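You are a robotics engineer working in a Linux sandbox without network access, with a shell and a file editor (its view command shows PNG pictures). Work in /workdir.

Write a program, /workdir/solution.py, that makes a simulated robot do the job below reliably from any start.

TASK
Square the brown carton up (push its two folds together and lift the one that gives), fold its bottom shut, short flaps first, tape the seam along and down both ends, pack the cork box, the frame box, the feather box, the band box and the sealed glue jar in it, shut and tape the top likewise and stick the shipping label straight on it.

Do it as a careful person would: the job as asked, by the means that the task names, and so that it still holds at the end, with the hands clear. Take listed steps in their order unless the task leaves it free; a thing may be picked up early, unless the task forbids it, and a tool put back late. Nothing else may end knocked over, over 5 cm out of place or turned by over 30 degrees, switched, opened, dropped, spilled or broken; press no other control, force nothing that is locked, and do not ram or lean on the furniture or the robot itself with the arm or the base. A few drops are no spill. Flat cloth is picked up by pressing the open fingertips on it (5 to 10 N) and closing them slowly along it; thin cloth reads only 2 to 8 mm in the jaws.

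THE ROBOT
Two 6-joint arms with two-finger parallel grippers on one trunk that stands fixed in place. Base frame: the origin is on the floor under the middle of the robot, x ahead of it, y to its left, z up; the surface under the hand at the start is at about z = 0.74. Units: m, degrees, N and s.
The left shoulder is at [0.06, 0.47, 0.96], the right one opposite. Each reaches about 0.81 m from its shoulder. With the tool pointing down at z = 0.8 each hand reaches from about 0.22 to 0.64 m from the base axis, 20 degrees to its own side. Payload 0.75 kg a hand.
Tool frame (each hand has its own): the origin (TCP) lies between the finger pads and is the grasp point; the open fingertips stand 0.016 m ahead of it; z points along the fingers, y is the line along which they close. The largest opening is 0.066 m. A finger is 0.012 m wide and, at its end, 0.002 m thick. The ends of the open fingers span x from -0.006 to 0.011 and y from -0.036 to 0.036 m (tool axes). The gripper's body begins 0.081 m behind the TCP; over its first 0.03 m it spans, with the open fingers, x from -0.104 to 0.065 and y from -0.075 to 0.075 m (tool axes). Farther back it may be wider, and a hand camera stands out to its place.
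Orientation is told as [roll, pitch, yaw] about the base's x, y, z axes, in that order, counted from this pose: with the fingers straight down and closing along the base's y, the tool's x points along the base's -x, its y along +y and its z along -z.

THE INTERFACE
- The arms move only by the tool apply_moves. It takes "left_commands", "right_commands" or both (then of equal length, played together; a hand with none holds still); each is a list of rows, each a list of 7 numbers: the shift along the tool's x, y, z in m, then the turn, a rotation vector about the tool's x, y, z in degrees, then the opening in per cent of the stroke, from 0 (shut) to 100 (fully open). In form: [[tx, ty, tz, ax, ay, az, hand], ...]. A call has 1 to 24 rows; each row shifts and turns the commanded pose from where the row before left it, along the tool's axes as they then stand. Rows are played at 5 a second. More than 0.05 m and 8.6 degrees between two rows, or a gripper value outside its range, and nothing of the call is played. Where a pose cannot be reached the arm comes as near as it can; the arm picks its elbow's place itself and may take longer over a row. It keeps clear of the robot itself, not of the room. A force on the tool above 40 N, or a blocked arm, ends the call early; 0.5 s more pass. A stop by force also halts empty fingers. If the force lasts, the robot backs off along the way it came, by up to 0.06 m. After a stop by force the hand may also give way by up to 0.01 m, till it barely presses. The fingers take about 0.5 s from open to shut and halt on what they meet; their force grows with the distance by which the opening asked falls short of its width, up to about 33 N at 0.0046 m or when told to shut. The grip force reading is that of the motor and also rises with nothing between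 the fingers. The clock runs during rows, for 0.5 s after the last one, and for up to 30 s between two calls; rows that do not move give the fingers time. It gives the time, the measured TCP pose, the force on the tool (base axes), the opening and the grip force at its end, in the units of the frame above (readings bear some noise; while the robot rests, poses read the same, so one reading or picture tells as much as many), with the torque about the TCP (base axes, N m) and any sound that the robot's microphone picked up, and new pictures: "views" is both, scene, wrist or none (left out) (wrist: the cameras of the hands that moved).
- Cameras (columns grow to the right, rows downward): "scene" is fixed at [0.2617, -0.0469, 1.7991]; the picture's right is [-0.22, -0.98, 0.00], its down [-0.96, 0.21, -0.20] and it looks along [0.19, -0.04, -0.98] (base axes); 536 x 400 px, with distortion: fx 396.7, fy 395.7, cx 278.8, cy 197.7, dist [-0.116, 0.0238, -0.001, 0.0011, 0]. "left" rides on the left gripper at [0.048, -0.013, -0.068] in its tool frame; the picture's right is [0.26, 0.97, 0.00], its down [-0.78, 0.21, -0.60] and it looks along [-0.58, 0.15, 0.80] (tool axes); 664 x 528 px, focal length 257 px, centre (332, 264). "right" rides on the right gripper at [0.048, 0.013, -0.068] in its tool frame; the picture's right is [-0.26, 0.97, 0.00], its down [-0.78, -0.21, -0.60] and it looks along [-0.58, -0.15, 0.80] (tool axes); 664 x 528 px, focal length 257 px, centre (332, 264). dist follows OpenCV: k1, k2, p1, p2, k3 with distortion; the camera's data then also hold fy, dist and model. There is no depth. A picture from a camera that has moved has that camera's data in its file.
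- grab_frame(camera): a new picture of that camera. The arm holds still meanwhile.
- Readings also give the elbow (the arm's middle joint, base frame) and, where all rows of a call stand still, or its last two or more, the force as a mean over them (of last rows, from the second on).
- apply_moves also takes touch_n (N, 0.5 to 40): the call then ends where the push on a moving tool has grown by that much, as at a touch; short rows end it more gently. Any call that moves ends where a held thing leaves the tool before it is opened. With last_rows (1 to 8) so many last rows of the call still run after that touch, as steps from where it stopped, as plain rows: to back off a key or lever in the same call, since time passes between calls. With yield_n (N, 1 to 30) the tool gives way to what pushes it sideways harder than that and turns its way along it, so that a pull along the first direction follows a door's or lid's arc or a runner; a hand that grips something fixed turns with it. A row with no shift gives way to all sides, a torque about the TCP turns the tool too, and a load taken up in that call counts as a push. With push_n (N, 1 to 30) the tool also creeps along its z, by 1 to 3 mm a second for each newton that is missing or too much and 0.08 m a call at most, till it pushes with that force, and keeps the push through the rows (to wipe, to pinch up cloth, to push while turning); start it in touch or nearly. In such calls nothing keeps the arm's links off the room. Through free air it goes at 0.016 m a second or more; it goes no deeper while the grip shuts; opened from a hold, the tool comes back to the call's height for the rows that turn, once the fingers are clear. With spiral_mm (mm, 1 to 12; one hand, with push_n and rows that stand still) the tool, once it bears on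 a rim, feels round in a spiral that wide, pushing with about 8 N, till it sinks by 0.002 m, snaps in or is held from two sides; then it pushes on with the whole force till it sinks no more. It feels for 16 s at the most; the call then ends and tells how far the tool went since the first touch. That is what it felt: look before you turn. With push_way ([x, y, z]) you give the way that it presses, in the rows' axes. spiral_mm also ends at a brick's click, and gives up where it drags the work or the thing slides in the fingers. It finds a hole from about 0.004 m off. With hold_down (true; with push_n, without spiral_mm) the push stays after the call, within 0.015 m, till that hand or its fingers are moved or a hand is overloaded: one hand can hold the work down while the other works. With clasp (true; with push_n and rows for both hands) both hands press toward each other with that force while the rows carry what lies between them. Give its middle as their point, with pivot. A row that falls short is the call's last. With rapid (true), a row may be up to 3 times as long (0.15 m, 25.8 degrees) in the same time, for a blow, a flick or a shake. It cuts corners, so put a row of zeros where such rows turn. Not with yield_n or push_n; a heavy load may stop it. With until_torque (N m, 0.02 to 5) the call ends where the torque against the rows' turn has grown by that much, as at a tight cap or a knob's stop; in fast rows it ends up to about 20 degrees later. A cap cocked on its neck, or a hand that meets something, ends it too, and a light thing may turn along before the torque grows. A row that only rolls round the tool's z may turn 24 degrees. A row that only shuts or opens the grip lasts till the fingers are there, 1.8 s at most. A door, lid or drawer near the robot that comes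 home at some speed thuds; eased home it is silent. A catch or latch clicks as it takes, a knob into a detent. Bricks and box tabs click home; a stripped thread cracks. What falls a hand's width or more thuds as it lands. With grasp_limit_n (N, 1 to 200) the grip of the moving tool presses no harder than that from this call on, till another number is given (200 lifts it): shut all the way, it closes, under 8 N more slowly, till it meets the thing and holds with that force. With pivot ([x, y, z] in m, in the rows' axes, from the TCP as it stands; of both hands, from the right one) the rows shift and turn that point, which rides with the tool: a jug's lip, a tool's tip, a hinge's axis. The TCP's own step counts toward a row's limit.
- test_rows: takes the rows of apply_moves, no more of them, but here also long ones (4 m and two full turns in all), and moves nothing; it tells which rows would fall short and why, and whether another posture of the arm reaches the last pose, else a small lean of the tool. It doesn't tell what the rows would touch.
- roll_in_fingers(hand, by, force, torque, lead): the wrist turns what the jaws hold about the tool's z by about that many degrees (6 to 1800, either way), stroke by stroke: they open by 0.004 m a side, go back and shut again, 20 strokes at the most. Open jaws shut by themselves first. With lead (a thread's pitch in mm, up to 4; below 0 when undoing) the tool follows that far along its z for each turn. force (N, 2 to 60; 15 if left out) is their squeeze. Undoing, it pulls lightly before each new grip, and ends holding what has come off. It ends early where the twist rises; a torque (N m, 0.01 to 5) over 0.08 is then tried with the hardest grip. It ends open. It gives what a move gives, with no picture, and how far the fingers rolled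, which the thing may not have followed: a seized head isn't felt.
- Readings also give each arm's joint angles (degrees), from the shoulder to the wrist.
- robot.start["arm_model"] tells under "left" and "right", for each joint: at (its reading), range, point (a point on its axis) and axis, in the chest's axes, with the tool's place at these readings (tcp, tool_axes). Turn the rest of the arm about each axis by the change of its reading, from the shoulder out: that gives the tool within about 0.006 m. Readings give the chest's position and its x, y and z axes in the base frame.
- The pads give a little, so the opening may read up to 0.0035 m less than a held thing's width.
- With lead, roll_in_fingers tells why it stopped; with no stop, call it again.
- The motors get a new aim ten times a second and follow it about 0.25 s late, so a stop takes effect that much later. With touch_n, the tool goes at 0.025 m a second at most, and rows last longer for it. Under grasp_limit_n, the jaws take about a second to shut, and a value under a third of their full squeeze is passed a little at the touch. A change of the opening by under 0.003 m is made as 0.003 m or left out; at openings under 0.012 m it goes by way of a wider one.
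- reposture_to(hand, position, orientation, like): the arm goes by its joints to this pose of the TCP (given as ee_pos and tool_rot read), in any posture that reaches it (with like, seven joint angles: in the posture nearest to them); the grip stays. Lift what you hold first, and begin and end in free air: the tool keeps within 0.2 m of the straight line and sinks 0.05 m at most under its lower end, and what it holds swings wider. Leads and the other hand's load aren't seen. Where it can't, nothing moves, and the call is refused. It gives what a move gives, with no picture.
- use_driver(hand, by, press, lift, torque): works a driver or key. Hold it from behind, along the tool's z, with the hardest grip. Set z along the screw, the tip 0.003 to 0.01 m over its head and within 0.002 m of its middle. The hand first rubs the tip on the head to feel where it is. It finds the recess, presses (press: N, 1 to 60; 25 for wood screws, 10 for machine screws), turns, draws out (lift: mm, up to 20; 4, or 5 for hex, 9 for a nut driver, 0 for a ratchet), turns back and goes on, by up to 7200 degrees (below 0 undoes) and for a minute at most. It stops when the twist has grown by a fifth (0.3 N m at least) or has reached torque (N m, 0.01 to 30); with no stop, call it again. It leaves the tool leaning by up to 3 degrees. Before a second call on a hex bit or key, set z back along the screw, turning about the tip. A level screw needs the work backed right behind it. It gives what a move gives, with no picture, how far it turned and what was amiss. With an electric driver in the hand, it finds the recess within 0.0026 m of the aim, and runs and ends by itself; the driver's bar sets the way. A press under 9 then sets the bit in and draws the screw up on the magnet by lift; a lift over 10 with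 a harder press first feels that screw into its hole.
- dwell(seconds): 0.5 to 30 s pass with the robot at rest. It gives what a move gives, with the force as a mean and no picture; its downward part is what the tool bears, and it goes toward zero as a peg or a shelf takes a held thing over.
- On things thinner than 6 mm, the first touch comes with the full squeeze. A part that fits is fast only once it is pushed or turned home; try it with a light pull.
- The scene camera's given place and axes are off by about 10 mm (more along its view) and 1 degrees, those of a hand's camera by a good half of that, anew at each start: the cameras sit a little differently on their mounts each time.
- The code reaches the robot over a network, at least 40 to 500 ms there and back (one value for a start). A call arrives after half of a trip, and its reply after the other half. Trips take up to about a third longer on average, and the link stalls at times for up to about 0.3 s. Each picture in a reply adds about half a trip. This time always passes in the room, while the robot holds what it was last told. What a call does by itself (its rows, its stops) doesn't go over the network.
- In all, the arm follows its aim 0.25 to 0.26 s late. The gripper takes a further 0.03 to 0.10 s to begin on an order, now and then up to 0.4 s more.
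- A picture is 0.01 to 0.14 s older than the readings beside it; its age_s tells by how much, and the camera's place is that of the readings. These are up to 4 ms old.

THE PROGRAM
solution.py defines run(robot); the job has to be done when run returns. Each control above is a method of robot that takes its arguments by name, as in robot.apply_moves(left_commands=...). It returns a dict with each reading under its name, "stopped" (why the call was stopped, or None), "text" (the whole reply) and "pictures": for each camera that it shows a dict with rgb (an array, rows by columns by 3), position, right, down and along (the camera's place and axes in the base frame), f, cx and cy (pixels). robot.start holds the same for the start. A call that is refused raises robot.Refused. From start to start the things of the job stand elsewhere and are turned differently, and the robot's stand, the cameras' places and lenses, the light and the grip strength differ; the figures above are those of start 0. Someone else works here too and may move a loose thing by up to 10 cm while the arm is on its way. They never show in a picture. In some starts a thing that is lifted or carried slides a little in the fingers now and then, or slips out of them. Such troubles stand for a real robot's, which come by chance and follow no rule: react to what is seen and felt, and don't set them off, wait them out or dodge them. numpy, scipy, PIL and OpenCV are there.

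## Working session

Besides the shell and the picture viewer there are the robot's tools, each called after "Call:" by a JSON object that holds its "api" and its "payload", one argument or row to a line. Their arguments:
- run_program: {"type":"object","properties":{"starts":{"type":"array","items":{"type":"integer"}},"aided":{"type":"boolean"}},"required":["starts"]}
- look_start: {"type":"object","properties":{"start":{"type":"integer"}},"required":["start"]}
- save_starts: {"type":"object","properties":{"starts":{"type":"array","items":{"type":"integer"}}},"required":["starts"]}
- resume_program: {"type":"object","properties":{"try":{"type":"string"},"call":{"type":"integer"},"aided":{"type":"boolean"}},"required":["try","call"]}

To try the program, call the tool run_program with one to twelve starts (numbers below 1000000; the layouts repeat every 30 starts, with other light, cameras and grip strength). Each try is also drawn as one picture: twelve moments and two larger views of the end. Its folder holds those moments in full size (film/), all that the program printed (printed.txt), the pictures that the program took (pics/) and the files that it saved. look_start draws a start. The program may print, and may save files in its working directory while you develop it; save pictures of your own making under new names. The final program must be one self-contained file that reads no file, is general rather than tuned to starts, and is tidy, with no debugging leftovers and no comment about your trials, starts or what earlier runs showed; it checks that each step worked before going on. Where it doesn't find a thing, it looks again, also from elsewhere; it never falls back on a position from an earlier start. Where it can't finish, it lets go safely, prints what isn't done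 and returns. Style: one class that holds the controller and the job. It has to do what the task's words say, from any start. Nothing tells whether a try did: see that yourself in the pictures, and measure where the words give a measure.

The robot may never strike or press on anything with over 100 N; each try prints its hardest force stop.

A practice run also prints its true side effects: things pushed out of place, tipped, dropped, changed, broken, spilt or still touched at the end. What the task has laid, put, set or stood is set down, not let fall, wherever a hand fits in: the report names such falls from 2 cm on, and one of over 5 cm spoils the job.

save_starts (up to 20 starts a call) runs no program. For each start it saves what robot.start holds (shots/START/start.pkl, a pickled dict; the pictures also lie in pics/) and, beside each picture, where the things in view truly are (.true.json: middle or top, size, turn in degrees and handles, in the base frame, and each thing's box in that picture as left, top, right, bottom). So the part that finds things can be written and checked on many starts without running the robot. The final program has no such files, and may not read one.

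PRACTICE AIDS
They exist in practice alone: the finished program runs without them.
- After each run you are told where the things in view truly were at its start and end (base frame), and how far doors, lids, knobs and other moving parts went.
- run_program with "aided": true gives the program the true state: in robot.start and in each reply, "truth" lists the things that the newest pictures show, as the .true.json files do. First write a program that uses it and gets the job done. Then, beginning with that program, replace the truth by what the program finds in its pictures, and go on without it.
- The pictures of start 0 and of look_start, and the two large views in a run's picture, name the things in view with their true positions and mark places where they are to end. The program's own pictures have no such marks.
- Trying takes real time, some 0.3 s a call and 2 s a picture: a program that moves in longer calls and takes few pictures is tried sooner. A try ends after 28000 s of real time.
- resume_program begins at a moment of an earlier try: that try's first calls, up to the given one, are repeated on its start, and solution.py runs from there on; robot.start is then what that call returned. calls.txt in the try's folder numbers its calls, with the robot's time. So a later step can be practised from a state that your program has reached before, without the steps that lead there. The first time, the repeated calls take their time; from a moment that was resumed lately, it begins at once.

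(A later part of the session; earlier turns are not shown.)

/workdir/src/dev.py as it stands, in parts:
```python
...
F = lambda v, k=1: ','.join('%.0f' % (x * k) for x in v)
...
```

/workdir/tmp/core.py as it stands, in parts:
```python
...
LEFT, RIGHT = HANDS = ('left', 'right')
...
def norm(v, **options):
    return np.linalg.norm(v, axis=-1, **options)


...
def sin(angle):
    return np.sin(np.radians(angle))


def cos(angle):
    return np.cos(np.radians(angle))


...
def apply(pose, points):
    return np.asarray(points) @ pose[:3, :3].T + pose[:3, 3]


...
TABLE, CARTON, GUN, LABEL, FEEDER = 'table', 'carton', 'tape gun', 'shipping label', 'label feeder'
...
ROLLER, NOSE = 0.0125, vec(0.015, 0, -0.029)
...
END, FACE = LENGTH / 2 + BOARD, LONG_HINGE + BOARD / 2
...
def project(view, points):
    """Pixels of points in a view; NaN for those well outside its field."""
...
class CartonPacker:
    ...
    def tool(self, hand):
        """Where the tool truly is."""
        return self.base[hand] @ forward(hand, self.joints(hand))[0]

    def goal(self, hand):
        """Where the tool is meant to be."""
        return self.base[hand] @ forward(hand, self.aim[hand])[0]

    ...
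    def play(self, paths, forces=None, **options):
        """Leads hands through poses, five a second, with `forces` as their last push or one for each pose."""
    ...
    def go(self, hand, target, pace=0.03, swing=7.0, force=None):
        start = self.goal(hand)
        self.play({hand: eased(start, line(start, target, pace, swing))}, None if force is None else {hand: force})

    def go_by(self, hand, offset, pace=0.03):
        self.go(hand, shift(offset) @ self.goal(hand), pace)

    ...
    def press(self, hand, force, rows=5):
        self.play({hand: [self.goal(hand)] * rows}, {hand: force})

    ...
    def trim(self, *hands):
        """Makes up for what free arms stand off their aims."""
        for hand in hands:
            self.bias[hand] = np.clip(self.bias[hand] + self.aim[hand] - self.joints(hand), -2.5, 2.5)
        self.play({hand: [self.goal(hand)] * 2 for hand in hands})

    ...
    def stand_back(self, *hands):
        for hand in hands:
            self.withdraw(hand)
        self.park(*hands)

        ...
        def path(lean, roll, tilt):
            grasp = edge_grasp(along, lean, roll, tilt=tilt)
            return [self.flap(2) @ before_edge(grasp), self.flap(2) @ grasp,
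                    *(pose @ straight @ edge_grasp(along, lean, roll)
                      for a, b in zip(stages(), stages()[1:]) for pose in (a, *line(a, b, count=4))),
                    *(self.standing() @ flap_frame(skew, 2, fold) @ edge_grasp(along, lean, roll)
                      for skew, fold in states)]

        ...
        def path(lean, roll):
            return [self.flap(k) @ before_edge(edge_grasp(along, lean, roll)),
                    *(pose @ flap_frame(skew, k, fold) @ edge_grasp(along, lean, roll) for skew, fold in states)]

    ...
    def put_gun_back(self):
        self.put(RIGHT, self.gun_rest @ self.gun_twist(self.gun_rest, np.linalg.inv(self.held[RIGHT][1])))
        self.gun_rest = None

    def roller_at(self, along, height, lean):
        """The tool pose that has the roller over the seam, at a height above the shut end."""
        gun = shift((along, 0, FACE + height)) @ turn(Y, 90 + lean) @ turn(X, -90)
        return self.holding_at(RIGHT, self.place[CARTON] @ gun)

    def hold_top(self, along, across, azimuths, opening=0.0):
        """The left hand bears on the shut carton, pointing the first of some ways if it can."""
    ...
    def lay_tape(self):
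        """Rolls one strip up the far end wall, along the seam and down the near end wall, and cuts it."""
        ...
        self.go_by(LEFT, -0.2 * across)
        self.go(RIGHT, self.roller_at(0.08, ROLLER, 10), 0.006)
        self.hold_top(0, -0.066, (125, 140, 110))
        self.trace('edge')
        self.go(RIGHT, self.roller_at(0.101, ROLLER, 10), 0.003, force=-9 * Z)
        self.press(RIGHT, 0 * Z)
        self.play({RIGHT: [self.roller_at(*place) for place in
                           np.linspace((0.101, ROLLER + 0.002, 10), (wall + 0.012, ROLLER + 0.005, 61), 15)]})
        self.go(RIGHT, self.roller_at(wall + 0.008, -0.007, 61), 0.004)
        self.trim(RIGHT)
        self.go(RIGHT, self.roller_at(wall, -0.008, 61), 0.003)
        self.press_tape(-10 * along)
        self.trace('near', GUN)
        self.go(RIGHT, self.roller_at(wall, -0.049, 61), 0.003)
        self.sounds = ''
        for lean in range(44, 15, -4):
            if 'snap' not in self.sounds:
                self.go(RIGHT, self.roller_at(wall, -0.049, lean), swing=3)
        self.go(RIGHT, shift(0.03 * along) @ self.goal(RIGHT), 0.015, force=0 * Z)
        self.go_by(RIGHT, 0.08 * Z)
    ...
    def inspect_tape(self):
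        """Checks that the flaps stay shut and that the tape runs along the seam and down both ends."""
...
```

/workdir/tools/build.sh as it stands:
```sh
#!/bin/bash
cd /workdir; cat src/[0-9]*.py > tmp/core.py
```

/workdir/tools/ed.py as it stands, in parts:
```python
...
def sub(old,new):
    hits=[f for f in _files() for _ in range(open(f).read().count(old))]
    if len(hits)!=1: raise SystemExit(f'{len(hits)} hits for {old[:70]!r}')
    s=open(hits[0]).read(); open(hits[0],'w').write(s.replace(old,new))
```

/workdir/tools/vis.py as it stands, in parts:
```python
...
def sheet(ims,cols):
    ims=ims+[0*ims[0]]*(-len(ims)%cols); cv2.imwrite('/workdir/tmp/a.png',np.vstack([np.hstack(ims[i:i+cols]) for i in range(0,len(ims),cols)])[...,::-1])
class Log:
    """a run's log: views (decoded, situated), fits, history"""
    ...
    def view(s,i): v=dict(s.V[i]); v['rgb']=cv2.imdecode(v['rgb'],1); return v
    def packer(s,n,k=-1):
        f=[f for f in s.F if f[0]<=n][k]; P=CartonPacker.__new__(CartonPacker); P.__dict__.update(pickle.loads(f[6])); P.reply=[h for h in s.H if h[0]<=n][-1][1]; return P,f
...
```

```bash
cd /workdir && cat tools/ex.sh; cat tools/pic.py | head -30; cat tools/vis.py | head -50
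```

```text
#!/bin/bash
# ex.sh run call file.py : resume at a call where a fit was made, run main(P) of the file
cd /workdir; tools/build.sh; cat tmp/core.py src/dev.py $3 > solution.py
python3 -c "
import pickle,zlib,sys
F=pickle.load(open('runs/$1/log.pkl','rb'))[1]; f=[f for f in F if f[0]<=$2][-1]; st=pickle.loads(f[6])
if f[1] in st['place'] and f[5][0]>.5: st['place'][f[1]]=f[5][1]; st['bends']=f[5][2]
print('STATE=',repr(zlib.compress(pickle.dumps((0,f[0],pickle.dumps(st)))))); print('resume at call',f[0],file=sys.stderr)" >> solution.py
python3 -m py_compile solution.py
"""pic.py run:call[cams]... : logged views (cams: letters of s,l,r); env S = height"""
import sys; sys.path.insert(0,'/workdir/tools')
from vis import *
import re
S=int(os.environ.get('S',300)); ims=[]; logs={}
for a in sys.argv[1:]:
    if ':' in a: run,a=a.split(':')
    n,c=re.match(r'(\d+)(\w*)',a).groups(); L=logs[run]=logs.get(run) or Log(run)
    for i,v in enumerate(L.V):
        if v['n']==int(n) and v['camera'][0] in (c or 'slr'):
            im=L.view(i)['rgb']
            if v['camera']=='scene' and not os.environ.get('WIDE'): im=im[100:320,170:445]
            ims.append(cv2.resize(im,(S*5//4,S),interpolation=cv2.INTER_AREA if len(im)>S else cv2.INTER_CUBIC))
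sheet(ims,min(len(ims),int(os.environ.get('C',1500//(S*5//4)))))
import sys,pickle,time,os,glob; sys.path.insert(0,'/workdir/tmp')
from core import *
np.set_printoptions(precision=3,suppress=True,linewidth=200)
def overlay(P,v,names,crop=None,size=400,full=False):
    S=3; im=cv2.resize(v['rgb'],None,fx=S,fy=S,interpolation=cv2.INTER_CUBIC); A=[]
    for n in names:
        parts={c:P.pose_of(n)@b for c,b in P.parts(n).items()}
        for c,b in parts.items():
            if not c: continue
            sm=edge_points(b,.005); scr=np.concatenate([P.obstacles([n]),*(x for k,x in parts.items() if k!=c)])
            if full: q=on_boxes(b,*sm[:2]); px=project(v,q[in_sight(v,q,np.concatenate([scr,b]))])
            else: i,px,nr=outline(v,b,sm,scr)
            A+=list(px)
            for p in px: cv2.circle(im,tuple(np.int32((p+.5)*S)),1,(0,255,255),-1)
    if crop and len(A):
        A=np.array(A); m=(A.min(0)+A.max(0))/2*S; r=np.ptp(A,axis=0).max()/2*S+30; k=size/2/r
        return cv2.warpAffine(cv2.GaussianBlur(im,(0,0),max(.01,.4/k-.3)),np.array([[k,0,size/2-k*m[0]],[0,k,size/2-k*m[1]]]),(size,size))
    return cv2.resize(im,(size,size) if crop else (size,size*4//5),interpolation=cv2.INTER_AREA)
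def sheet(ims,cols):
    ims=ims+[0*ims[0]]*(-len(ims)%cols); cv2.imwrite('/workdir/tmp/a.png',np.vstack([np.hstack(ims[i:i+cols]) for i in range(0,len(ims),cols)])[...,::-1])
class Log:
    """a run's log: views (decoded, situated), fits, history"""
    def __init__(s,run):
        s.d=glob.glob(f'/workdir/runs/{run}')[0]; s.V,s.F,s.H=pickle.load(open(s.d+'/log.pkl','rb'))
    def view(s,i): v=dict(s.V[i]); v['rgb']=cv2.imdecode(v['rgb'],1); return v
    def packer(s,n,k=-1):
        f=[f for f in s.F if f[0]<=n][k]; P=CartonPacker.__new__(CartonPacker); P.__dict__.update(pickle.loads(f[6])); P.reply=[h for h in s.H if h[0]<=n][-1][1]; return P,f
    def show(s,n,crop=True,size=400,full=False,k=-1):
        P,f=s.packer(n,k); P.place[f[1]]=f[5][1]; P.bends=f[5][2]; P.held={h:x for h,x in P.held.items() if x[0]!=f[1]}
        return [overlay(P,s.view(i),[f[1]],crop,size,full) for i in f[2]]
if __name__=='__main__':
    L=Log(sys.argv[1]); S=int(os.environ.get('S',360)); ims=[i for n in sys.argv[2:] for i in L.show(int(n),not os.environ.get('WIDE'),S,bool(os.environ.get('FULL')),int(os.environ.get('K',-1)))]; sheet(ims,min(len(ims),1500//S))
```

```bash
cd /workdir && cp solution.py tmp/sol_dev.py && cat > solution.py <<'EOF'
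def run(robot):
    for c in ('right','left','scene'):
        r=robot.grab_frame(camera=c)
    for t in r['truth']:
        if 'gun' in t['name'] or t['name']=='brown carton' or 'tape' in t['name']: print({k:v for k,v in t.items() if k!='box'})
EOF
grep -E "^  (6[89][0-9]|7[0-3][0-9]) " runs/091_start7/printed.txt | cut -c1-170
```

```text
  681 grip 0.60 [ 0. -1.  3.  0. -1. -0.] err -2,-0,-5/4 tilt89 l e-1,-4,2 F-0,-1,21 r e-2,4,-5 F-8,-2,-6
  682 see carto sh0.88 x1 d0 at 389,-132,796/-41 nz90 err -3,0,-3/-0.2 sq 88(94) lt90 bt90 ft90 rt90
  685 wall err -2,0,-4/2 tilt90 l e-1,-3,2 F-0,-3,20 r e2,-1,0 F9,1,-6
  693 top err -2,-1,-3/-21 tilt92 l e-1,-3,2 F1,-3,18 r e2,-5,1 F6,2,7
  700 edge at 389,-132,796/-41 nz90 err -2,0,-3/-0.1 sq 88(94) ft90 lt90 rt90 bt90 l e-0,-1,5 F-3,1,28 r e4,-2,-2 F-0,-5,7
  707 near err 1,-2,-2/0 tilt90 l e-0,-1,5 F-0,-1,22 r e4,-2,1 F-7,8,-1
  726 grip 0.82 [-3. -2.  0. -0.  1. -1.] err 2,0,0/-1 tilt1 r e-2,3,-4 F-5,-1,-2
  732 see tape  sh0.80 x1 d2 err 2,1,-0/-0
  737 tape [0.93 1.   0.53] [92. 88. 90. 88. 90. 91. 90. 90. 90.] at 390,-133,796/-41 nznan err -0,-0,-2/-0.4 sq 88(92) rt90 lt90 bt90 ft90 l e1,-1,2 F0,3,0 r e-2,-1,-2 F
  737 MISHAP seal:1817 inspect_tape:1804 at 390,-133,796/-41 nznan err -0,-0,-2/-0.4 sq 88(92) rt90 lt90 bt90 ft90 l e1,-1,2 F0,3,0 r e-2,-1,-2 F-7,0,-0
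```

Call:
{"api": "resume_program", "payload": {
  "try": "091_start7",
  "call": 708,
  "aided": true
}}

```text
start 7: the program ran to its end; ended at 1703 s after 3 calls; force stops 0; side effects: order carton front top is still touched; order gun is still touched; picture: runs/092_start7/film.png
truly, at the start (base frame, m): brown carton middle [0.49, -0.071, 0.742], turned -74.0 degrees; cork box middle [0.389, 0.16, 0.753], turned 11.0 degrees; brown carton inside top [0.447, -0.083, 0.818], turned -74.0 degrees; frame box middle [0.503, 0.174, 0.76], turned -95.0 degrees; feather box middle [0.387, 0.259, 0.755], turned -92.0 degrees; band box middle [0.463, 0.343, 0.754], turned -97.0 degrees; sealed glue jar middle [0.594, 0.348, 0.759], turned 126.0 degrees; shipping label middle [0.657, 0.172, 0.815], turned -98.0 degrees; brown carton left bottom flap middle [0.4, -0.065, 0.748], turned to 0.0 degrees (shut 90.0, open 0.0); brown carton front bottom flap middle [0.404, -0.095, 0.742], turned to 0.0 degrees (shut 90.0, open 0.0); brown carton left wall middle [0.482, -0.042, 0.748], turned to 2.0 degrees (shut 90.0, open 0.0); brown carton back bottom flap middle [0.445, -0.239, 0.751], turned to 0.0 degrees (shut 90.0, open 0.0); brown carton back wall middle [0.53, -0.215, 0.751], turned to 178.0 degrees (shut 90.0, open 0.0); brown carton left top flap middle [0.564, -0.019, 0.748], turned to 0.0 degrees (shut 90.0, open 0.0); brown carton front top flap middle [0.575, -0.047, 0.742], turned to 0.0 degrees (shut 90.0, open 0.0); brown carton back top flap middle [0.616, -0.191, 0.751], turned to 0.0 degrees (shut 90.0, open 0.0)
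truly, at the end (base frame, m): brown carton middle [0.441, -0.072, 0.792], turned -41.0 degrees; shipping label middle [0.657, 0.172, 0.815], turned -98.0 degrees; brown carton front top flap middle [0.416, -0.101, 0.843], turned to 90.3 degrees (shut 90.0, open 0.0); red tape gun middle [0.221, 0.024, 0.935], turned -43.0 degrees; brown carton left top flap middle [0.342, -0.085, 0.839], turned to 90.0 degrees (shut 90.0, open 0.0); brown carton right top flap middle [0.443, -0.178, 0.839], turned to 90.0 degrees (shut 90.0, open 0.0); brown carton back top flap middle [0.369, -0.163, 0.843], turned to 90.3 degrees (shut 90.0, open 0.0); brown carton left wall middle [0.312, -0.061, 0.792], turned to 87.8 degrees (shut 90.0, open 0.0); brown carton right wall middle [0.472, -0.202, 0.792], turned to 87.8 degrees (shut 90.0, open 0.0); brown carton back wall middle [0.344, -0.191, 0.792], turned to 92.2 degrees (shut 90.0, open 0.0); label feeder middle [0.683, 0.169, 0.777], turned -98.0 degrees; leaflet middle [0.834, -0.219, 0.873], turned -95.0 degrees
truly, parts that move: brown carton left bottom flap turns from 90 (shut) to 0 (open) degrees: 0 at the start, 0 to 148.6 on the way, 89.7 at the end; brown carton front bottom flap turns from 90 (shut) to 0 (open) degrees: 0 at the start, -30.5 to 90.3 on the way, 90 at the end; brown carton left wall turns from 90 (shut) to 0 (open) degrees: 2 at the start, 2 to 135 on the way, 87.8 at the end; brown carton back bottom flap turns from 90 (shut) to 0 (open) degrees: 0 at the start, -24.7 to 90.4 on the way, 90 at the end; brown carton back wall turns from 90 (shut) to 0 (open) degrees: 178 at the start, 45 to 178 on the way, 92.2 at the end; brown carton left top flap turns from 90 (shut) to 0 (open) degrees: 0 at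 the start, 0 to 161.6 on the way, 90 at the end; brown carton front top flap turns from 90 (shut) to 0 (open) degrees: 0 at the start, -57.3 to 90.3 on the way, 90.3 at the end; brown carton back top flap turns from 90 (shut) to 0 (open) degrees: 0 at the start, -51.7 to 90.4 on the way, 90.3 at the end
{'name': 'brown carton', 'centre': [0.441, -0.072, 0.792], 'size': [0.21, 0.101, 0.004], 'yaw': -41.0, 'tilt': 90, 'foot_top_z': [0.742, 0.843]}
{'name': 'red tape gun', 'centre': [0.221, 0.024, 0.935], 'size': [0.307, 0.125, 0.058], 'yaw': -43.0, 'tilt': 89, 'foot_top_z': [0.817, 1.052], 'handles': [[0.152, 0.087, 0.955]]}
```

```bash
cd /workdir && ls runs/092_start7/pics runs/092_start7/film && python3 -c "
import cv2,glob,numpy as np
f=sorted(glob.glob('runs/092_start7/pics/*.png'))[-3:]
print(f)
ims=[cv2.resize(cv2.imread(x),(600,480)) for x in f]
cv2.imwrite('tmp/a.png',np.hstack(ims))"
```

```text
runs/092_start7/film:
00_0s.png
01_51s.png
02_84s.png
03_173s.png
04_286s.png
05_406s.png
06_629s.png
07_819s.png
08_1013s.png
09_1255s.png
10_1474s.png
11_1703s.png

runs/092_start7/pics:
772_right.json
772_right.png
773_left.json
773_left.png
774_scene.json
774_scene.png
['runs/092_start7/pics/772_right.png', 'runs/092_start7/pics/773_left.png', 'runs/092_start7/pics/774_scene.png']
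```

View /workdir/tmp/a.png

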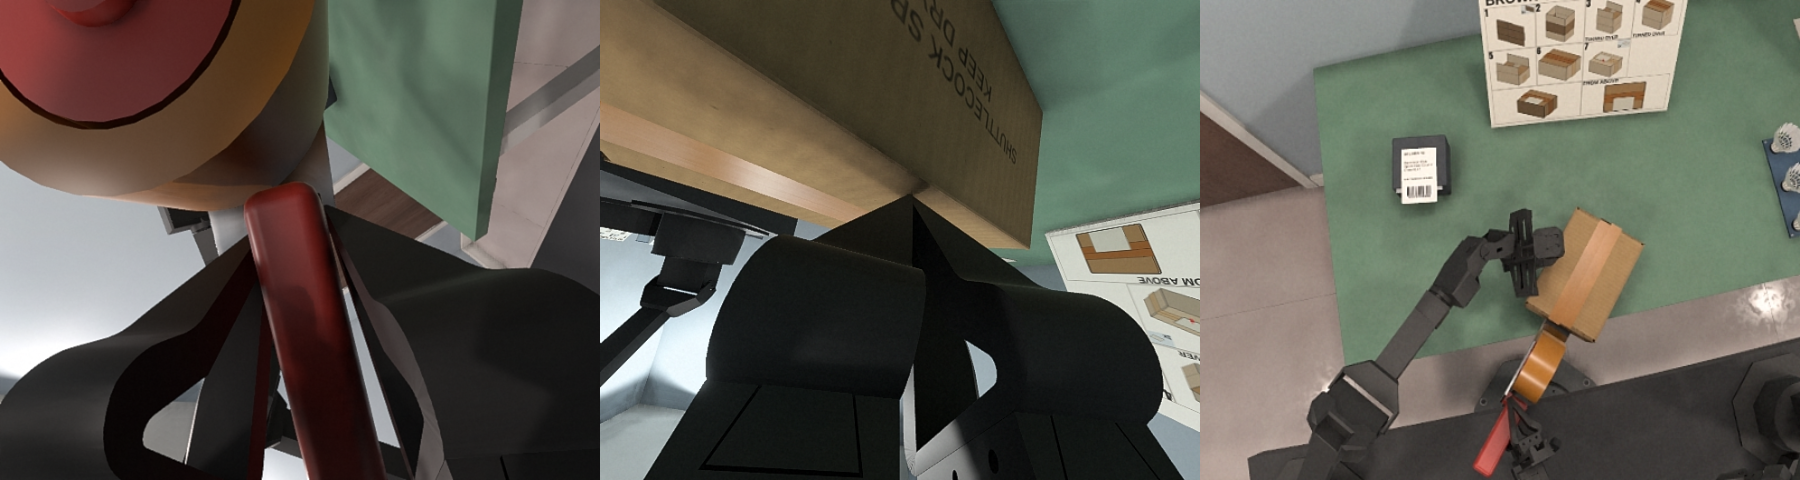

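View /workdir/runs/092_start7/film.png

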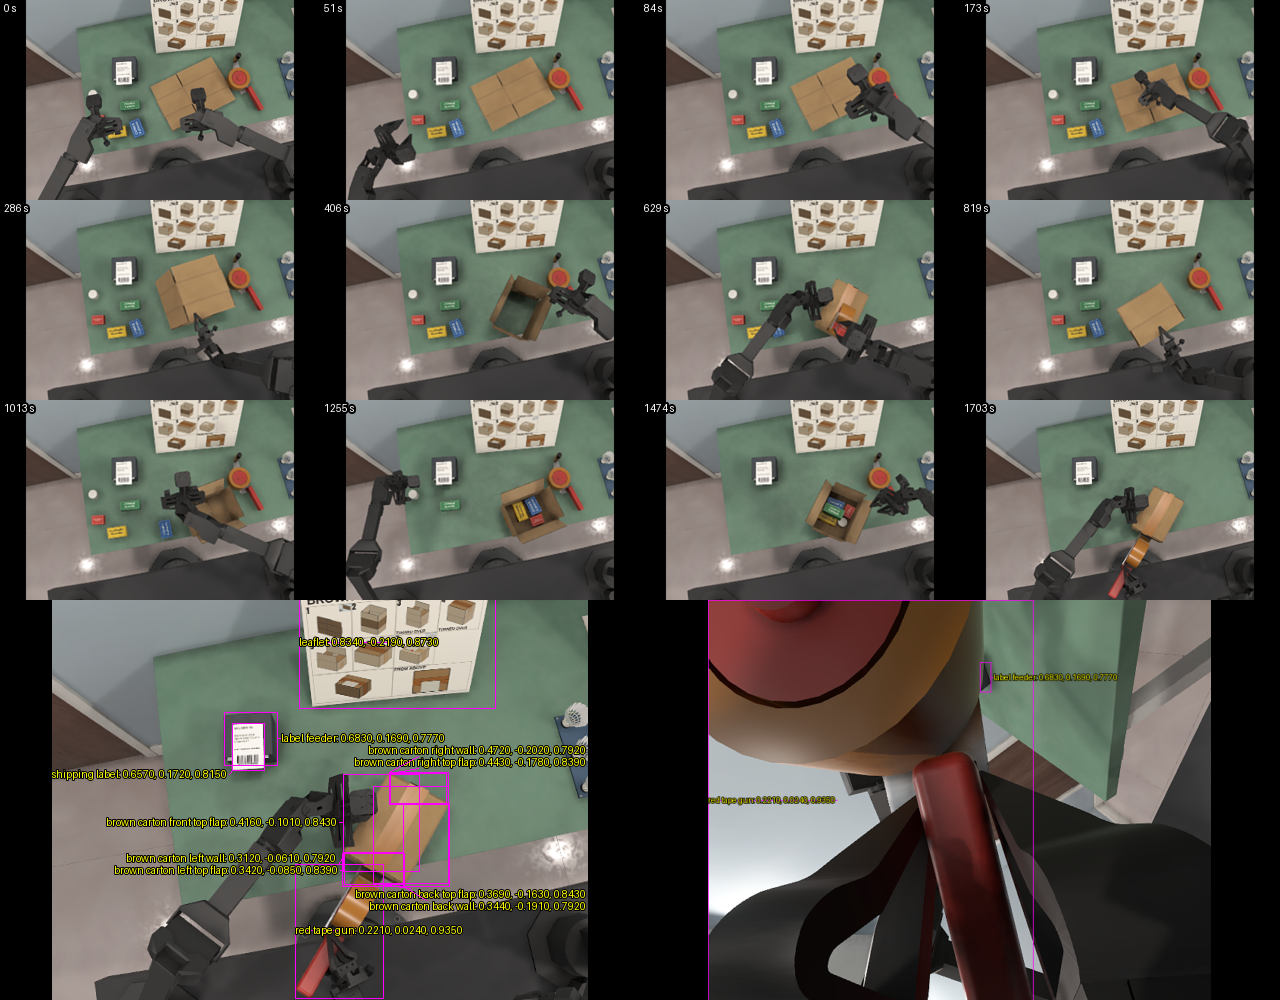

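```bash
cd /workdir && cat > tmp/nose.py <<'EOF'
import sys; sys.path.insert(0,'/workdir/tools')
from vis import *
ims=[]
for run in ('091_start7','091_start2'):
    L=Log(run); P,f=L.packer(100)
    G=P.place[GUN]; c=[]
    for i,v in enumerate(L.V):
        if v['camera']=='scene' or v['n']>215: continue
        p=apply(G,(-.02,0.01,0)); px=project(v,p[None])[0]; d=norm(p-v['pose'][:3,3])
        if 60<px[0]<600 and 60<px[1]<300 and (p-v['pose'][:3,3])@v['pose'][:3,2]>0: c.append((d,i,px))
    for d,i,px in sorted(c,key=first)[:3]:
        v=L.view(i); r=0.07/d*257*1.3; k=250/r
        ims.append(cv2.warpAffine(v['rgb'],np.array([[k,0,250-k*px[0]],[0,k,250-k*px[1]]]),(500,500),flags=cv2.INTER_CUBIC)); print(run,v['n'],d)
sheet([np.uint8(255*(i/255)**.6) for i in ims],3)
EOF
python3 tmp/nose.py
```

```text
091_start7 41 0.38712967890879385
091_start7 51 0.43672234500957285
091_start7 145 0.4376160588407665
091_start2 148 0.5823906234087872
091_start2 142 0.5830643013495125
091_start2 134 0.5956673463054751
```

View /workdir/tmp/a.png

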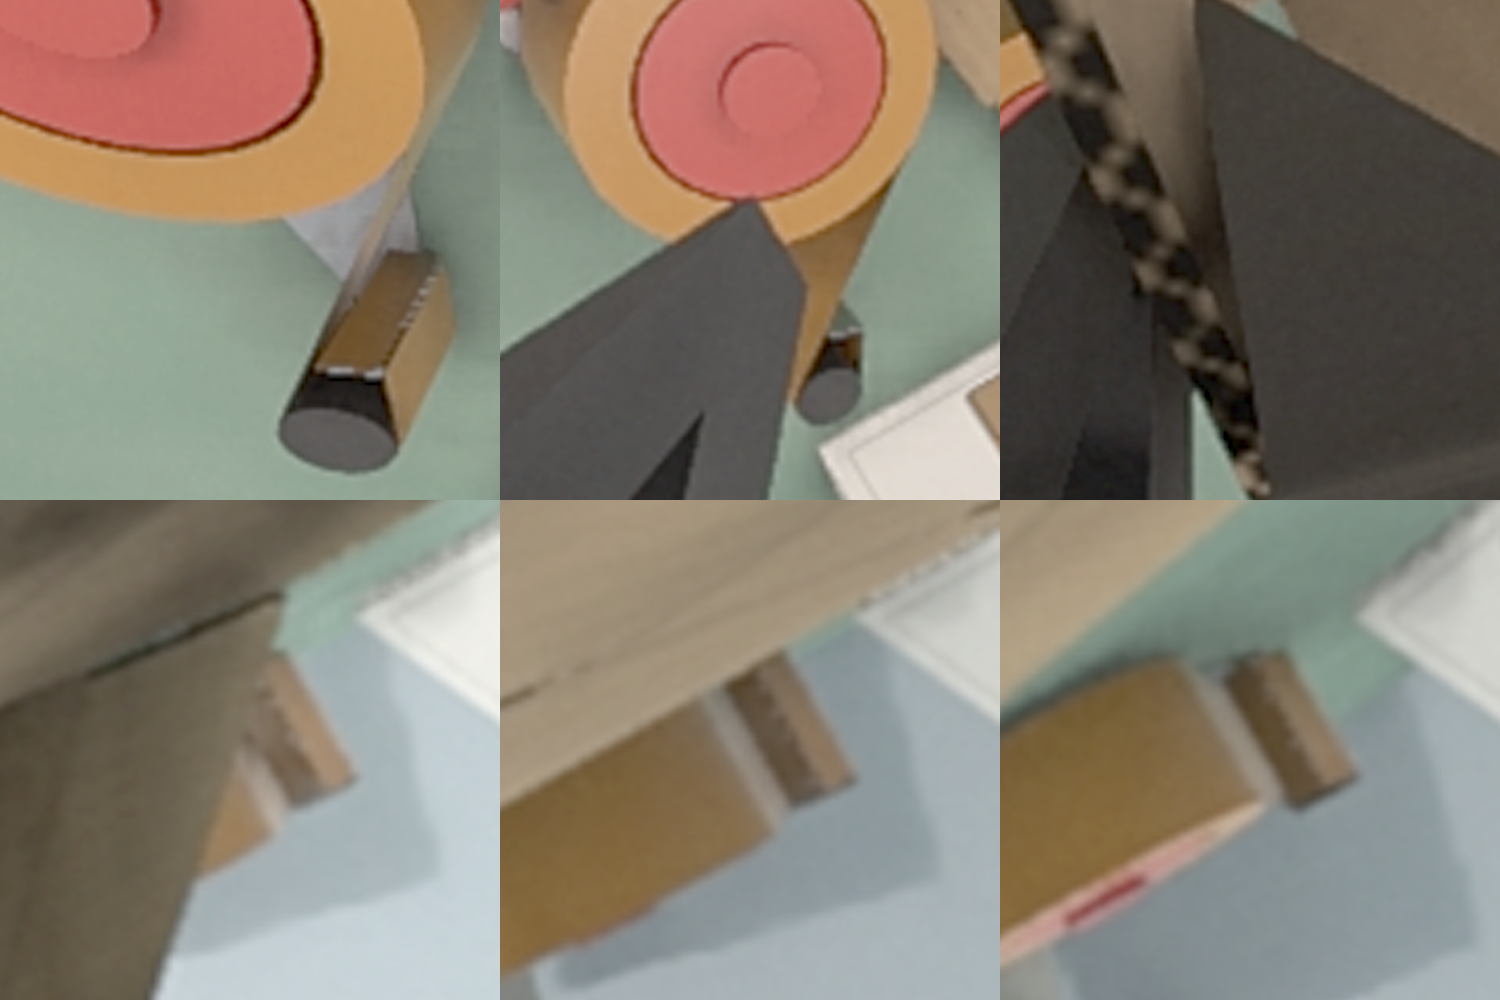

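```bash
cd /workdir && cat > tmp/e1.py <<'EOF'
def main(P):
    self=P; wall = END + ROLLER
    along, across = self.place[CARTON][:3, :2].T
    def tr(tag):
        self.robot.grab_frame(camera='scene'); t=self.robot.T['red tape gun']; lo,hi=t['foot_top_z']
        a=np.arange(0,60,.1); k=np.abs(.307*sin(a)+.125*cos(a)+.058*abs(cos(t['tilt']))-(hi-lo)).argmin()
        top=self.robot.T['brown carton']['foot_top_z'][1]+.00175
        print(tag,'lean %.0f roller %.1f'%(90-a[k],1e3*(lo+.013*(sin(a[k])+cos(a[k]))-top)),t['yaw'],t['tilt'],F(self.reply['right_ft_force']),'e',F((self.tool(RIGHT)-self.goal(RIGHT))[:3,3]@self.place[CARTON][:3,:3],1e3),self.sounds); self.sounds=''
    self.go(RIGHT, self.roller_at(-0.04, ROLLER+.02, 6), 0.01)
    self.press(LEFT, 0 * Z)
    self.go_by(LEFT, 0.03 * (Z + along))
    self.go_by(LEFT, -0.2 * across)
    self.go(RIGHT, self.roller_at(0.08, ROLLER+.02, 10), 0.01)
    self.hold_top(0, -0.066, (125, 140, 110))
    self.play({RIGHT: [self.roller_at(*place) for place in
                           np.linspace((0.101, ROLLER + 0.02, 10), (wall + 0.012, ROLLER + 0.005, 61), 15)]})
    for d,lean,f in ((-.008,61,10),(-.012,61,10),(-.016,61,10),(-.008,70,10),(-.004,70,10),(-.008,61,6),(-.008,61,14)):
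        self.go(RIGHT, self.roller_at(wall + 0.012, 0.017, lean), 0.006)
        self.go(RIGHT, self.roller_at(wall + 0.008, d+.001, lean), 0.004)
        self.trim(RIGHT)
        self.go(RIGHT, self.roller_at(wall, d, lean), 0.003)
        self.sounds=''
        self.press(RIGHT,-f * along,10); tr(f'{d} {lean} {f} press')
        self.go(RIGHT, self.roller_at(wall, -0.049, lean), 0.003); tr('    rolled')
        self.go(RIGHT, self.roller_at(wall+.015, -0.03, lean), 0.005,force=0*Z)
EOF
grep -E "^  7[4-7][0-9] " runs/091_start7/printed.txt | cut -c1-100; tools/ex.sh 091_start7 764 tmp/e1.py
```

```text
  743 see carto sh0.80 x1 d1 ?
  751 see tape  sh0.78 x1 d1 err 2,0,-0/-0
  754 see tape  sh0.69 x1 d1 err 3,1,-0/-0
  762 grip 0.64 [ 0.  1.  5. -0. -2.  0.] err -2,-0,-6/7 tilt87 l e-2,-4,3 F-0,0,32 r e1,3,-12 F1,1,
  763 see carto sh0.81 x1 d2 at 391,-136,796/-41 nz90 err -2,0,-2/0.1 sq 88(92) lt90 ft90 bt90 rt90
  766 wall err -2,1,-5/3 tilt91 l e-2,-4,3 F-1,0,32 r e1,-1,-2 F8,1,-6
  776 top err -0,-0,-4/-5 tilt90 l e-2,-3,3 F-0,-2,29 r e0,-7,-2 F6,-0,16resume at call 763
```

```bash
cd /workdir && tools/ex.sh 091_start7 682 tmp/e1.py
```

```text
resume at call 682
```

Call:
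{"api": "resume_program", "payload": {
  "try": "091_start7",
  "call": 682,
  "aided": true
}}

```text
start 7: the program ran to its end; ended at 1719 s after 43 calls; force stops 0; side effects: order carton front top is still touched; order gun is still touched; picture: runs/093_start7/film.png
truly, at the start (base frame, m): brown carton middle [0.49, -0.071, 0.742], turned -74.0 degrees; cork box middle [0.389, 0.16, 0.753], turned 11.0 degrees; brown carton inside top [0.447, -0.083, 0.818], turned -74.0 degrees; frame box middle [0.503, 0.174, 0.76], turned -95.0 degrees; feather box middle [0.387, 0.259, 0.755], turned -92.0 degrees; band box middle [0.463, 0.343, 0.754], turned -97.0 degrees; sealed glue jar middle [0.594, 0.348, 0.759], turned 126.0 degrees; shipping label middle [0.657, 0.172, 0.815], turned -98.0 degrees; brown carton left bottom flap middle [0.4, -0.065, 0.748], turned to 0.0 degrees (shut 90.0, open 0.0); brown carton front bottom flap middle [0.404, -0.095, 0.742], turned to 0.0 degrees (shut 90.0, open 0.0); brown carton left wall middle [0.482, -0.042, 0.748], turned to 2.0 degrees (shut 90.0, open 0.0); brown carton back bottom flap middle [0.445, -0.239, 0.751], turned to 0.0 degrees (shut 90.0, open 0.0); brown carton back wall middle [0.53, -0.215, 0.751], turned to 178.0 degrees (shut 90.0, open 0.0); brown carton left top flap middle [0.564, -0.019, 0.748], turned to 0.0 degrees (shut 90.0, open 0.0); brown carton front top flap middle [0.575, -0.047, 0.742], turned to 0.0 degrees (shut 90.0, open 0.0); brown carton back top flap middle [0.616, -0.191, 0.751], turned to 0.0 degrees (shut 90.0, open 0.0)
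truly, at the end (base frame, m): brown carton middle [0.442, -0.073, 0.792], turned -41.0 degrees; frame box middle [0.407, -0.128, 0.798], turned 56.0 degrees; feather box middle [0.389, -0.097, 0.761], turned 50.0 degrees; shipping label middle [0.657, 0.172, 0.815], turned -98.0 degrees; brown carton front top flap middle [0.416, -0.101, 0.843], turned to 90.3 degrees (shut 90.0, open 0.0); red tape gun middle [0.218, 0.025, 0.895], turned -41.0 degrees; brown carton left top flap middle [0.342, -0.086, 0.839], turned to 90.0 degrees (shut 90.0, open 0.0); brown carton right top flap middle [0.444, -0.179, 0.839], turned to 90.0 degrees (shut 90.0, open 0.0); brown carton back top flap middle [0.365, -0.169, 0.866], turned to 53.2 degrees (shut 90.0, open 0.0); brown carton left wall middle [0.313, -0.062, 0.792], turned to 87.8 degrees (shut 90.0, open 0.0); brown carton back wall middle [0.345, -0.192, 0.792], turned to 92.3 degrees (shut 90.0, open 0.0); label feeder middle [0.683, 0.169, 0.777], turned -98.0 degrees; leaflet middle [0.834, -0.219, 0.873], turned -95.0 degrees
truly, parts that move: brown carton left bottom flap turns from 90 (shut) to 0 (open) degrees: 0 at the start, 0 to 148.6 on the way, 89.7 at the end; brown carton front bottom flap turns from 90 (shut) to 0 (open) degrees: 0 at the start, -30.5 to 90.3 on the way, 90 at the end; brown carton left wall turns from 90 (shut) to 0 (open) degrees: 2 at the start, 2 to 135 on the way, 87.8 at the end; brown carton back bottom flap turns from 90 (shut) to 0 (open) degrees: 0 at the start, -24.7 to 90.4 on the way, 90 at the end; brown carton back wall turns from 90 (shut) to 0 (open) degrees: 178 at the start, 45 to 178 on the way, 92.3 at the end; brown carton left top flap turns from 90 (shut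) to 0 (open) degrees: 0 at the start, 0 to 161.6 on the way, 90 at the end; brown carton front top flap turns from 90 (shut) to 0 (open) degrees: 0 at the start, -57.3 to 90.3 on the way, 90.3 at the end; brown carton back top flap turns from 90 (shut) to 0 (open) degrees: 0 at the start, -51.7 to 90.3 on the way, 53.2 at the end
```

```bash
cd /workdir && cat runs/093_start7/printed.txt | cut -c1-150 | head -30
```

```text
-0.008 61 10 press lean 61 roller -9.1 -42.0 89 -5,7,-3 e -5,-1,-1 heard: rip
    rolled lean 67 roller -9.7 -43.0 89 -10,11,12 e 5,-5,22 
-0.012 61 10 press lean 62 roller -12.1 -41.0 90 -7,5,-4 e -3,1,-3 
    rolled lean 61 roller -44.1 -41.0 90 -8,4,1 e -4,-1,2 heard: rip, rip
-0.016 61 10 press lean 60 roller -18.0 -40.0 90 -5,6,-4 e -5,1,-2 heard: rip
    rolled lean 60 roller -47.0 -40.0 90 -8,4,0 e -5,-1,2 heard: rip, rip
-0.008 70 10 press lean 69 roller -11.0 -41.0 89 -4,1,-4 e -6,-1,-1 heard: rip
  NOTE 725 right hand out of reach, approached as far as the arm can: row 14 (row 14: the arm would meet the robot's body; short by 0.003 m and 0.0 de
ERR 725 RuntimeError('a pose is out of reach') ['main:2248', 'go:654', 'play:609', 'send:635']
END 15:04:27 cpu 2 pics 0
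                                                                                                                                                      
```

```bash
cd /workdir && cat tools/ed.py && cat tools/tape.py && python3 - <<'EOF'
import sys; sys.path.insert(0,'tools')
from ed import *
sub('''        self.go(RIGHT, self.roller_at(wall + 0.008, -0.007, 61), 0.004)
        self.trim(RIGHT)
        self.go(RIGHT, self.roller_at(wall, -0.008, 61), 0.003)
''','''        self.go(RIGHT, self.roller_at(wall + 0.008, -0.021, 61), 0.004)
        self.trim(RIGHT)
        self.go(RIGHT, self.roller_at(wall, -0.022, 61), 0.003)
''')
EOF
cat > tmp/e1.py <<'EOF'
def main(P):
    P.lay_tape(); P.stand_back(LEFT); P.put_gun_back(); P.inspect_tape()
EOF
tools/ex.sh 091_start7 682 tmp/e1.py
```

```text
"""rep(file, name, text): replace a def (method or function) by name;  sub(file, old, new)"""
import re,glob
def _files(): return sorted(glob.glob('/workdir/src/[0-9]*.py'))+['/workdir/src/dev.py']*bool(glob.glob('/workdir/src/dev.py'))
def rep(name,text):
    for f in _files():
        s=open(f).read(); m=re.search(r'^( *)def %s\(.*\n(?:(?:\1 .*)?\n)*'%name,s,re.M)
        if m:
            tail=len(m[0])-len(m[0].rstrip('\n'))
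            open(f,'w').write(s[:m.start()]+(text.strip('\n')+'\n'*tail if text else '')+s[m.end():]); return
    raise SystemExit('no def '+name)
def sub(old,new):
    hits=[f for f in _files() for _ in range(open(f).read().count(old))]
    if len(hits)!=1: raise SystemExit(f'{len(hits)} hits for {old[:70]!r}')
    s=open(hits[0]).read(); open(hits[0],'w').write(s.replace(old,new))
"""tape.py run:callcam ... : unfolded strip (far wall, top, near wall) as seen in logged views"""
import sys; sys.path.insert(0,'/workdir/tools')
from vis import *
import re
ims=[]; logs={}
for a in sys.argv[1:]:
    if ':' in a: run,a=a.split(':')
    n,c=re.match(r'(\d+)(\w*)',a).groups(); L=logs[run]=logs.get(run) or Log(run); P,f=L.packer(int(n))
    C=f[5][1] if f[1]==CARTON else P.place[CARTON]
    if C[2,2]<-.5: C=C@turn(Y,180)
    s,y=np.meshgrid(np.arange(-.21,.21,.0007),np.arange(.07,-.07,-.0007)); pts=apply(C,np.stack([np.clip(s,-END,END),y,FACE-np.maximum(abs(s)-END,0)],-1))
    for i,v in enumerate(L.V):
        if v['n']==int(n) and v['camera'][0] in (c or 'slr'):
            v=L.view(i); im=sample(v['rgb'],project(v,pts)); ok=in_sight(v,pts.reshape(-1,3),(C@block((0,0,0),(.213,.153,.1)))[None]).reshape(s.shape); im[~ok]=0
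            h=cv2.cvtColor(cv2.GaussianBlur((im*v['gains']).astype(np.float32),(0,0),2),cv2.COLOR_RGB2HSV)[...,0]; g=cv2.applyColorMap(np.uint8(np.clip((h-18)*9,0,255)),cv2.COLORMAP_JET); g[~ok]=0
            im[100,::6]=255; im[::4,[145,455,74,526]]=255; ims+=[im,g]
sheet(ims,2)resume at call 682
```

Call:
{"api": "resume_program", "payload": {
  "try": "091_start7",
  "call": 682,
  "aided": true
}}

```text
start 7: the program ran to its end; ended at 1769 s after 52 calls; force stops 0; side effects: none; picture: runs/094_start7/film.png
truly, at the start (base frame, m): brown carton middle [0.49, -0.071, 0.742], turned -74.0 degrees; cork box middle [0.389, 0.16, 0.753], turned 11.0 degrees; brown carton inside top [0.447, -0.083, 0.818], turned -74.0 degrees; frame box middle [0.503, 0.174, 0.76], turned -95.0 degrees; feather box middle [0.387, 0.259, 0.755], turned -92.0 degrees; band box middle [0.463, 0.343, 0.754], turned -97.0 degrees; sealed glue jar middle [0.594, 0.348, 0.759], turned 126.0 degrees; shipping label middle [0.657, 0.172, 0.815], turned -98.0 degrees; brown carton left bottom flap middle [0.4, -0.065, 0.748], turned to 0.0 degrees (shut 90.0, open 0.0); brown carton front bottom flap middle [0.404, -0.095, 0.742], turned to 0.0 degrees (shut 90.0, open 0.0); brown carton left wall middle [0.482, -0.042, 0.748], turned to 2.0 degrees (shut 90.0, open 0.0); brown carton back bottom flap middle [0.445, -0.239, 0.751], turned to 0.0 degrees (shut 90.0, open 0.0); brown carton back wall middle [0.53, -0.215, 0.751], turned to 178.0 degrees (shut 90.0, open 0.0); brown carton left top flap middle [0.564, -0.019, 0.748], turned to 0.0 degrees (shut 90.0, open 0.0); brown carton front top flap middle [0.575, -0.047, 0.742], turned to 0.0 degrees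 (shut 90.0, open 0.0); brown carton back top flap middle [0.616, -0.191, 0.751], turned to 0.0 degrees (shut 90.0, open 0.0)
truly, at the end (base frame, m): brown carton middle [0.441, -0.072, 0.792], turned -41.0 degrees; shipping label middle [0.657, 0.172, 0.815], turned -98.0 degrees; brown carton right top flap middle [0.443, -0.178, 0.839], turned to 90.0 degrees (shut 90.0, open 0.0); red tape gun middle [0.5, -0.399, 0.769], turned 16.0 degrees; brown carton right wall middle [0.473, -0.203, 0.792], turned to 87.8 degrees (shut 90.0, open 0.0); brown carton left top flap middle [0.342, -0.085, 0.839], turned to 90.0 degrees (shut 90.0, open 0.0); brown carton left wall middle [0.312, -0.061, 0.792], turned to 87.8 degrees (shut 90.0, open 0.0); brown carton back top flap middle [0.369, -0.163, 0.843], turned to 90.3 degrees (shut 90.0, open 0.0); brown carton back wall middle [0.344, -0.191, 0.792], turned to 92.2 degrees (shut 90.0, open 0.0); brown carton front top flap middle [0.416, -0.101, 0.843], turned to 90.3 degrees (shut 90.0, open 0.0); glued skirt middle [0.495, -0.658, 0.781], turned 90.0 degrees; glued skirt middle [0.405, -0.658, 0.781], turned 90.0 degrees; glued skirt middle [0.585, -0.658, 0.781], turned 90.0 degrees; leaflet middle [0.834, -0.219, 0.873], turned -95.0 degrees
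truly, parts that move: brown carton left bottom flap turns from 90 (shut) to 0 (open) degrees: 0 at the start, 0 to 0 on the way, 0 at the end; brown carton front bottom flap turns from 90 (shut) to 0 (open) degrees: 0 at the start, 0 to 0 on the way, 0 at the end; brown carton left wall turns from 90 (shut) to 0 (open) degrees: 2 at the start, 2 to 87.8 on the way, 87.8 at the end; brown carton back bottom flap turns from 90 (shut) to 0 (open) degrees: 0 at the start, 0 to 0 on the way, 0 at the end; brown carton back wall turns from 90 (shut) to 0 (open) degrees: 178 at the start, 92.2 to 178 on the way, 92.2 at the end; brown carton left top flap turns from 90 (shut) to 0 (open) degrees: 0 at the start, 0 to 90.4 on the way, 90 at the end; brown carton front top flap turns from 90 (shut) to 0 (open) degrees: 0 at the start, 0 to 90.3 on the way, 90.3 at the end; brown carton back top flap turns from 90 (shut) to 0 (open) degrees: 0 at the start, 0 to 90.4 on the way, 90.3 at the end
```

```bash
cd /workdir && cat runs/094_start7/printed.txt | cut -c1-130 | head -30; n=$(grep " tape \[" runs/094_start7/printed.txt | awk '{print $1}'); S=560 python3 tools/pic.py 094_start7:${n}lr
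```

```text
  684 grip 0.52 [-0. -0.  1. -0. -0. -0.] err -3,0,-4/6 tilt90 l e-1,-4,2 F-0,-2,20 r e-1,3,-6 F9,3,-3
  685 see carto sh0.87 x1 d0 at 389,-132,796/-41 nz90 err -3,0,-3/-0.1 sq 88(94) lt90 bt90 ft90 rt90
  688 wall err -3,0,-4/2 tilt91 l e-1,-4,2 F-1,-2,20 r e2,-4,1 F9,1,-6
  696 top err -3,-1,-3/-20 tilt92 l e-1,-3,2 F-0,-3,18 r e2,-5,1 F6,3,7
  703 edge at 389,-132,796/-41 nz90 err -3,0,-3/-0.1 sq 88(94) ft90 lt90 rt90 bt90 l e2,-2,5 F-2,2,26 r e3,-3,-1 F-1,-5,6
  710 near err -0,-1,-3/-1 tilt89 l e1,-2,5 F-3,2,24 r e1,-2,-1 F-6,8,-2
  NOTE 712 heard: snap, rip, snap, rip
  NOTE 719 heard: snap
  723 grip 0.78 [ 0. -2. -7. -0.  3. -1.] err 2,-0,0/-1 tilt3 r e-1,3,-5 F1,0,-1
  729 see tape  sh0.80 x1 d4 err 2,1,-0/-1
  734 tape [0.93 1.   0.93] [92. 88. 90. 88. 90. 91. 90. 90. 90.] at 389,-132,796/-41 nz90 err 0,-0,-2/-0.2 sq 88(92) rt90 lt90 bt
ALL DONE 734
END 15:08:52 cpu 5 pics 12
                                                                                                                                  
```

View /workdir/tmp/a.png

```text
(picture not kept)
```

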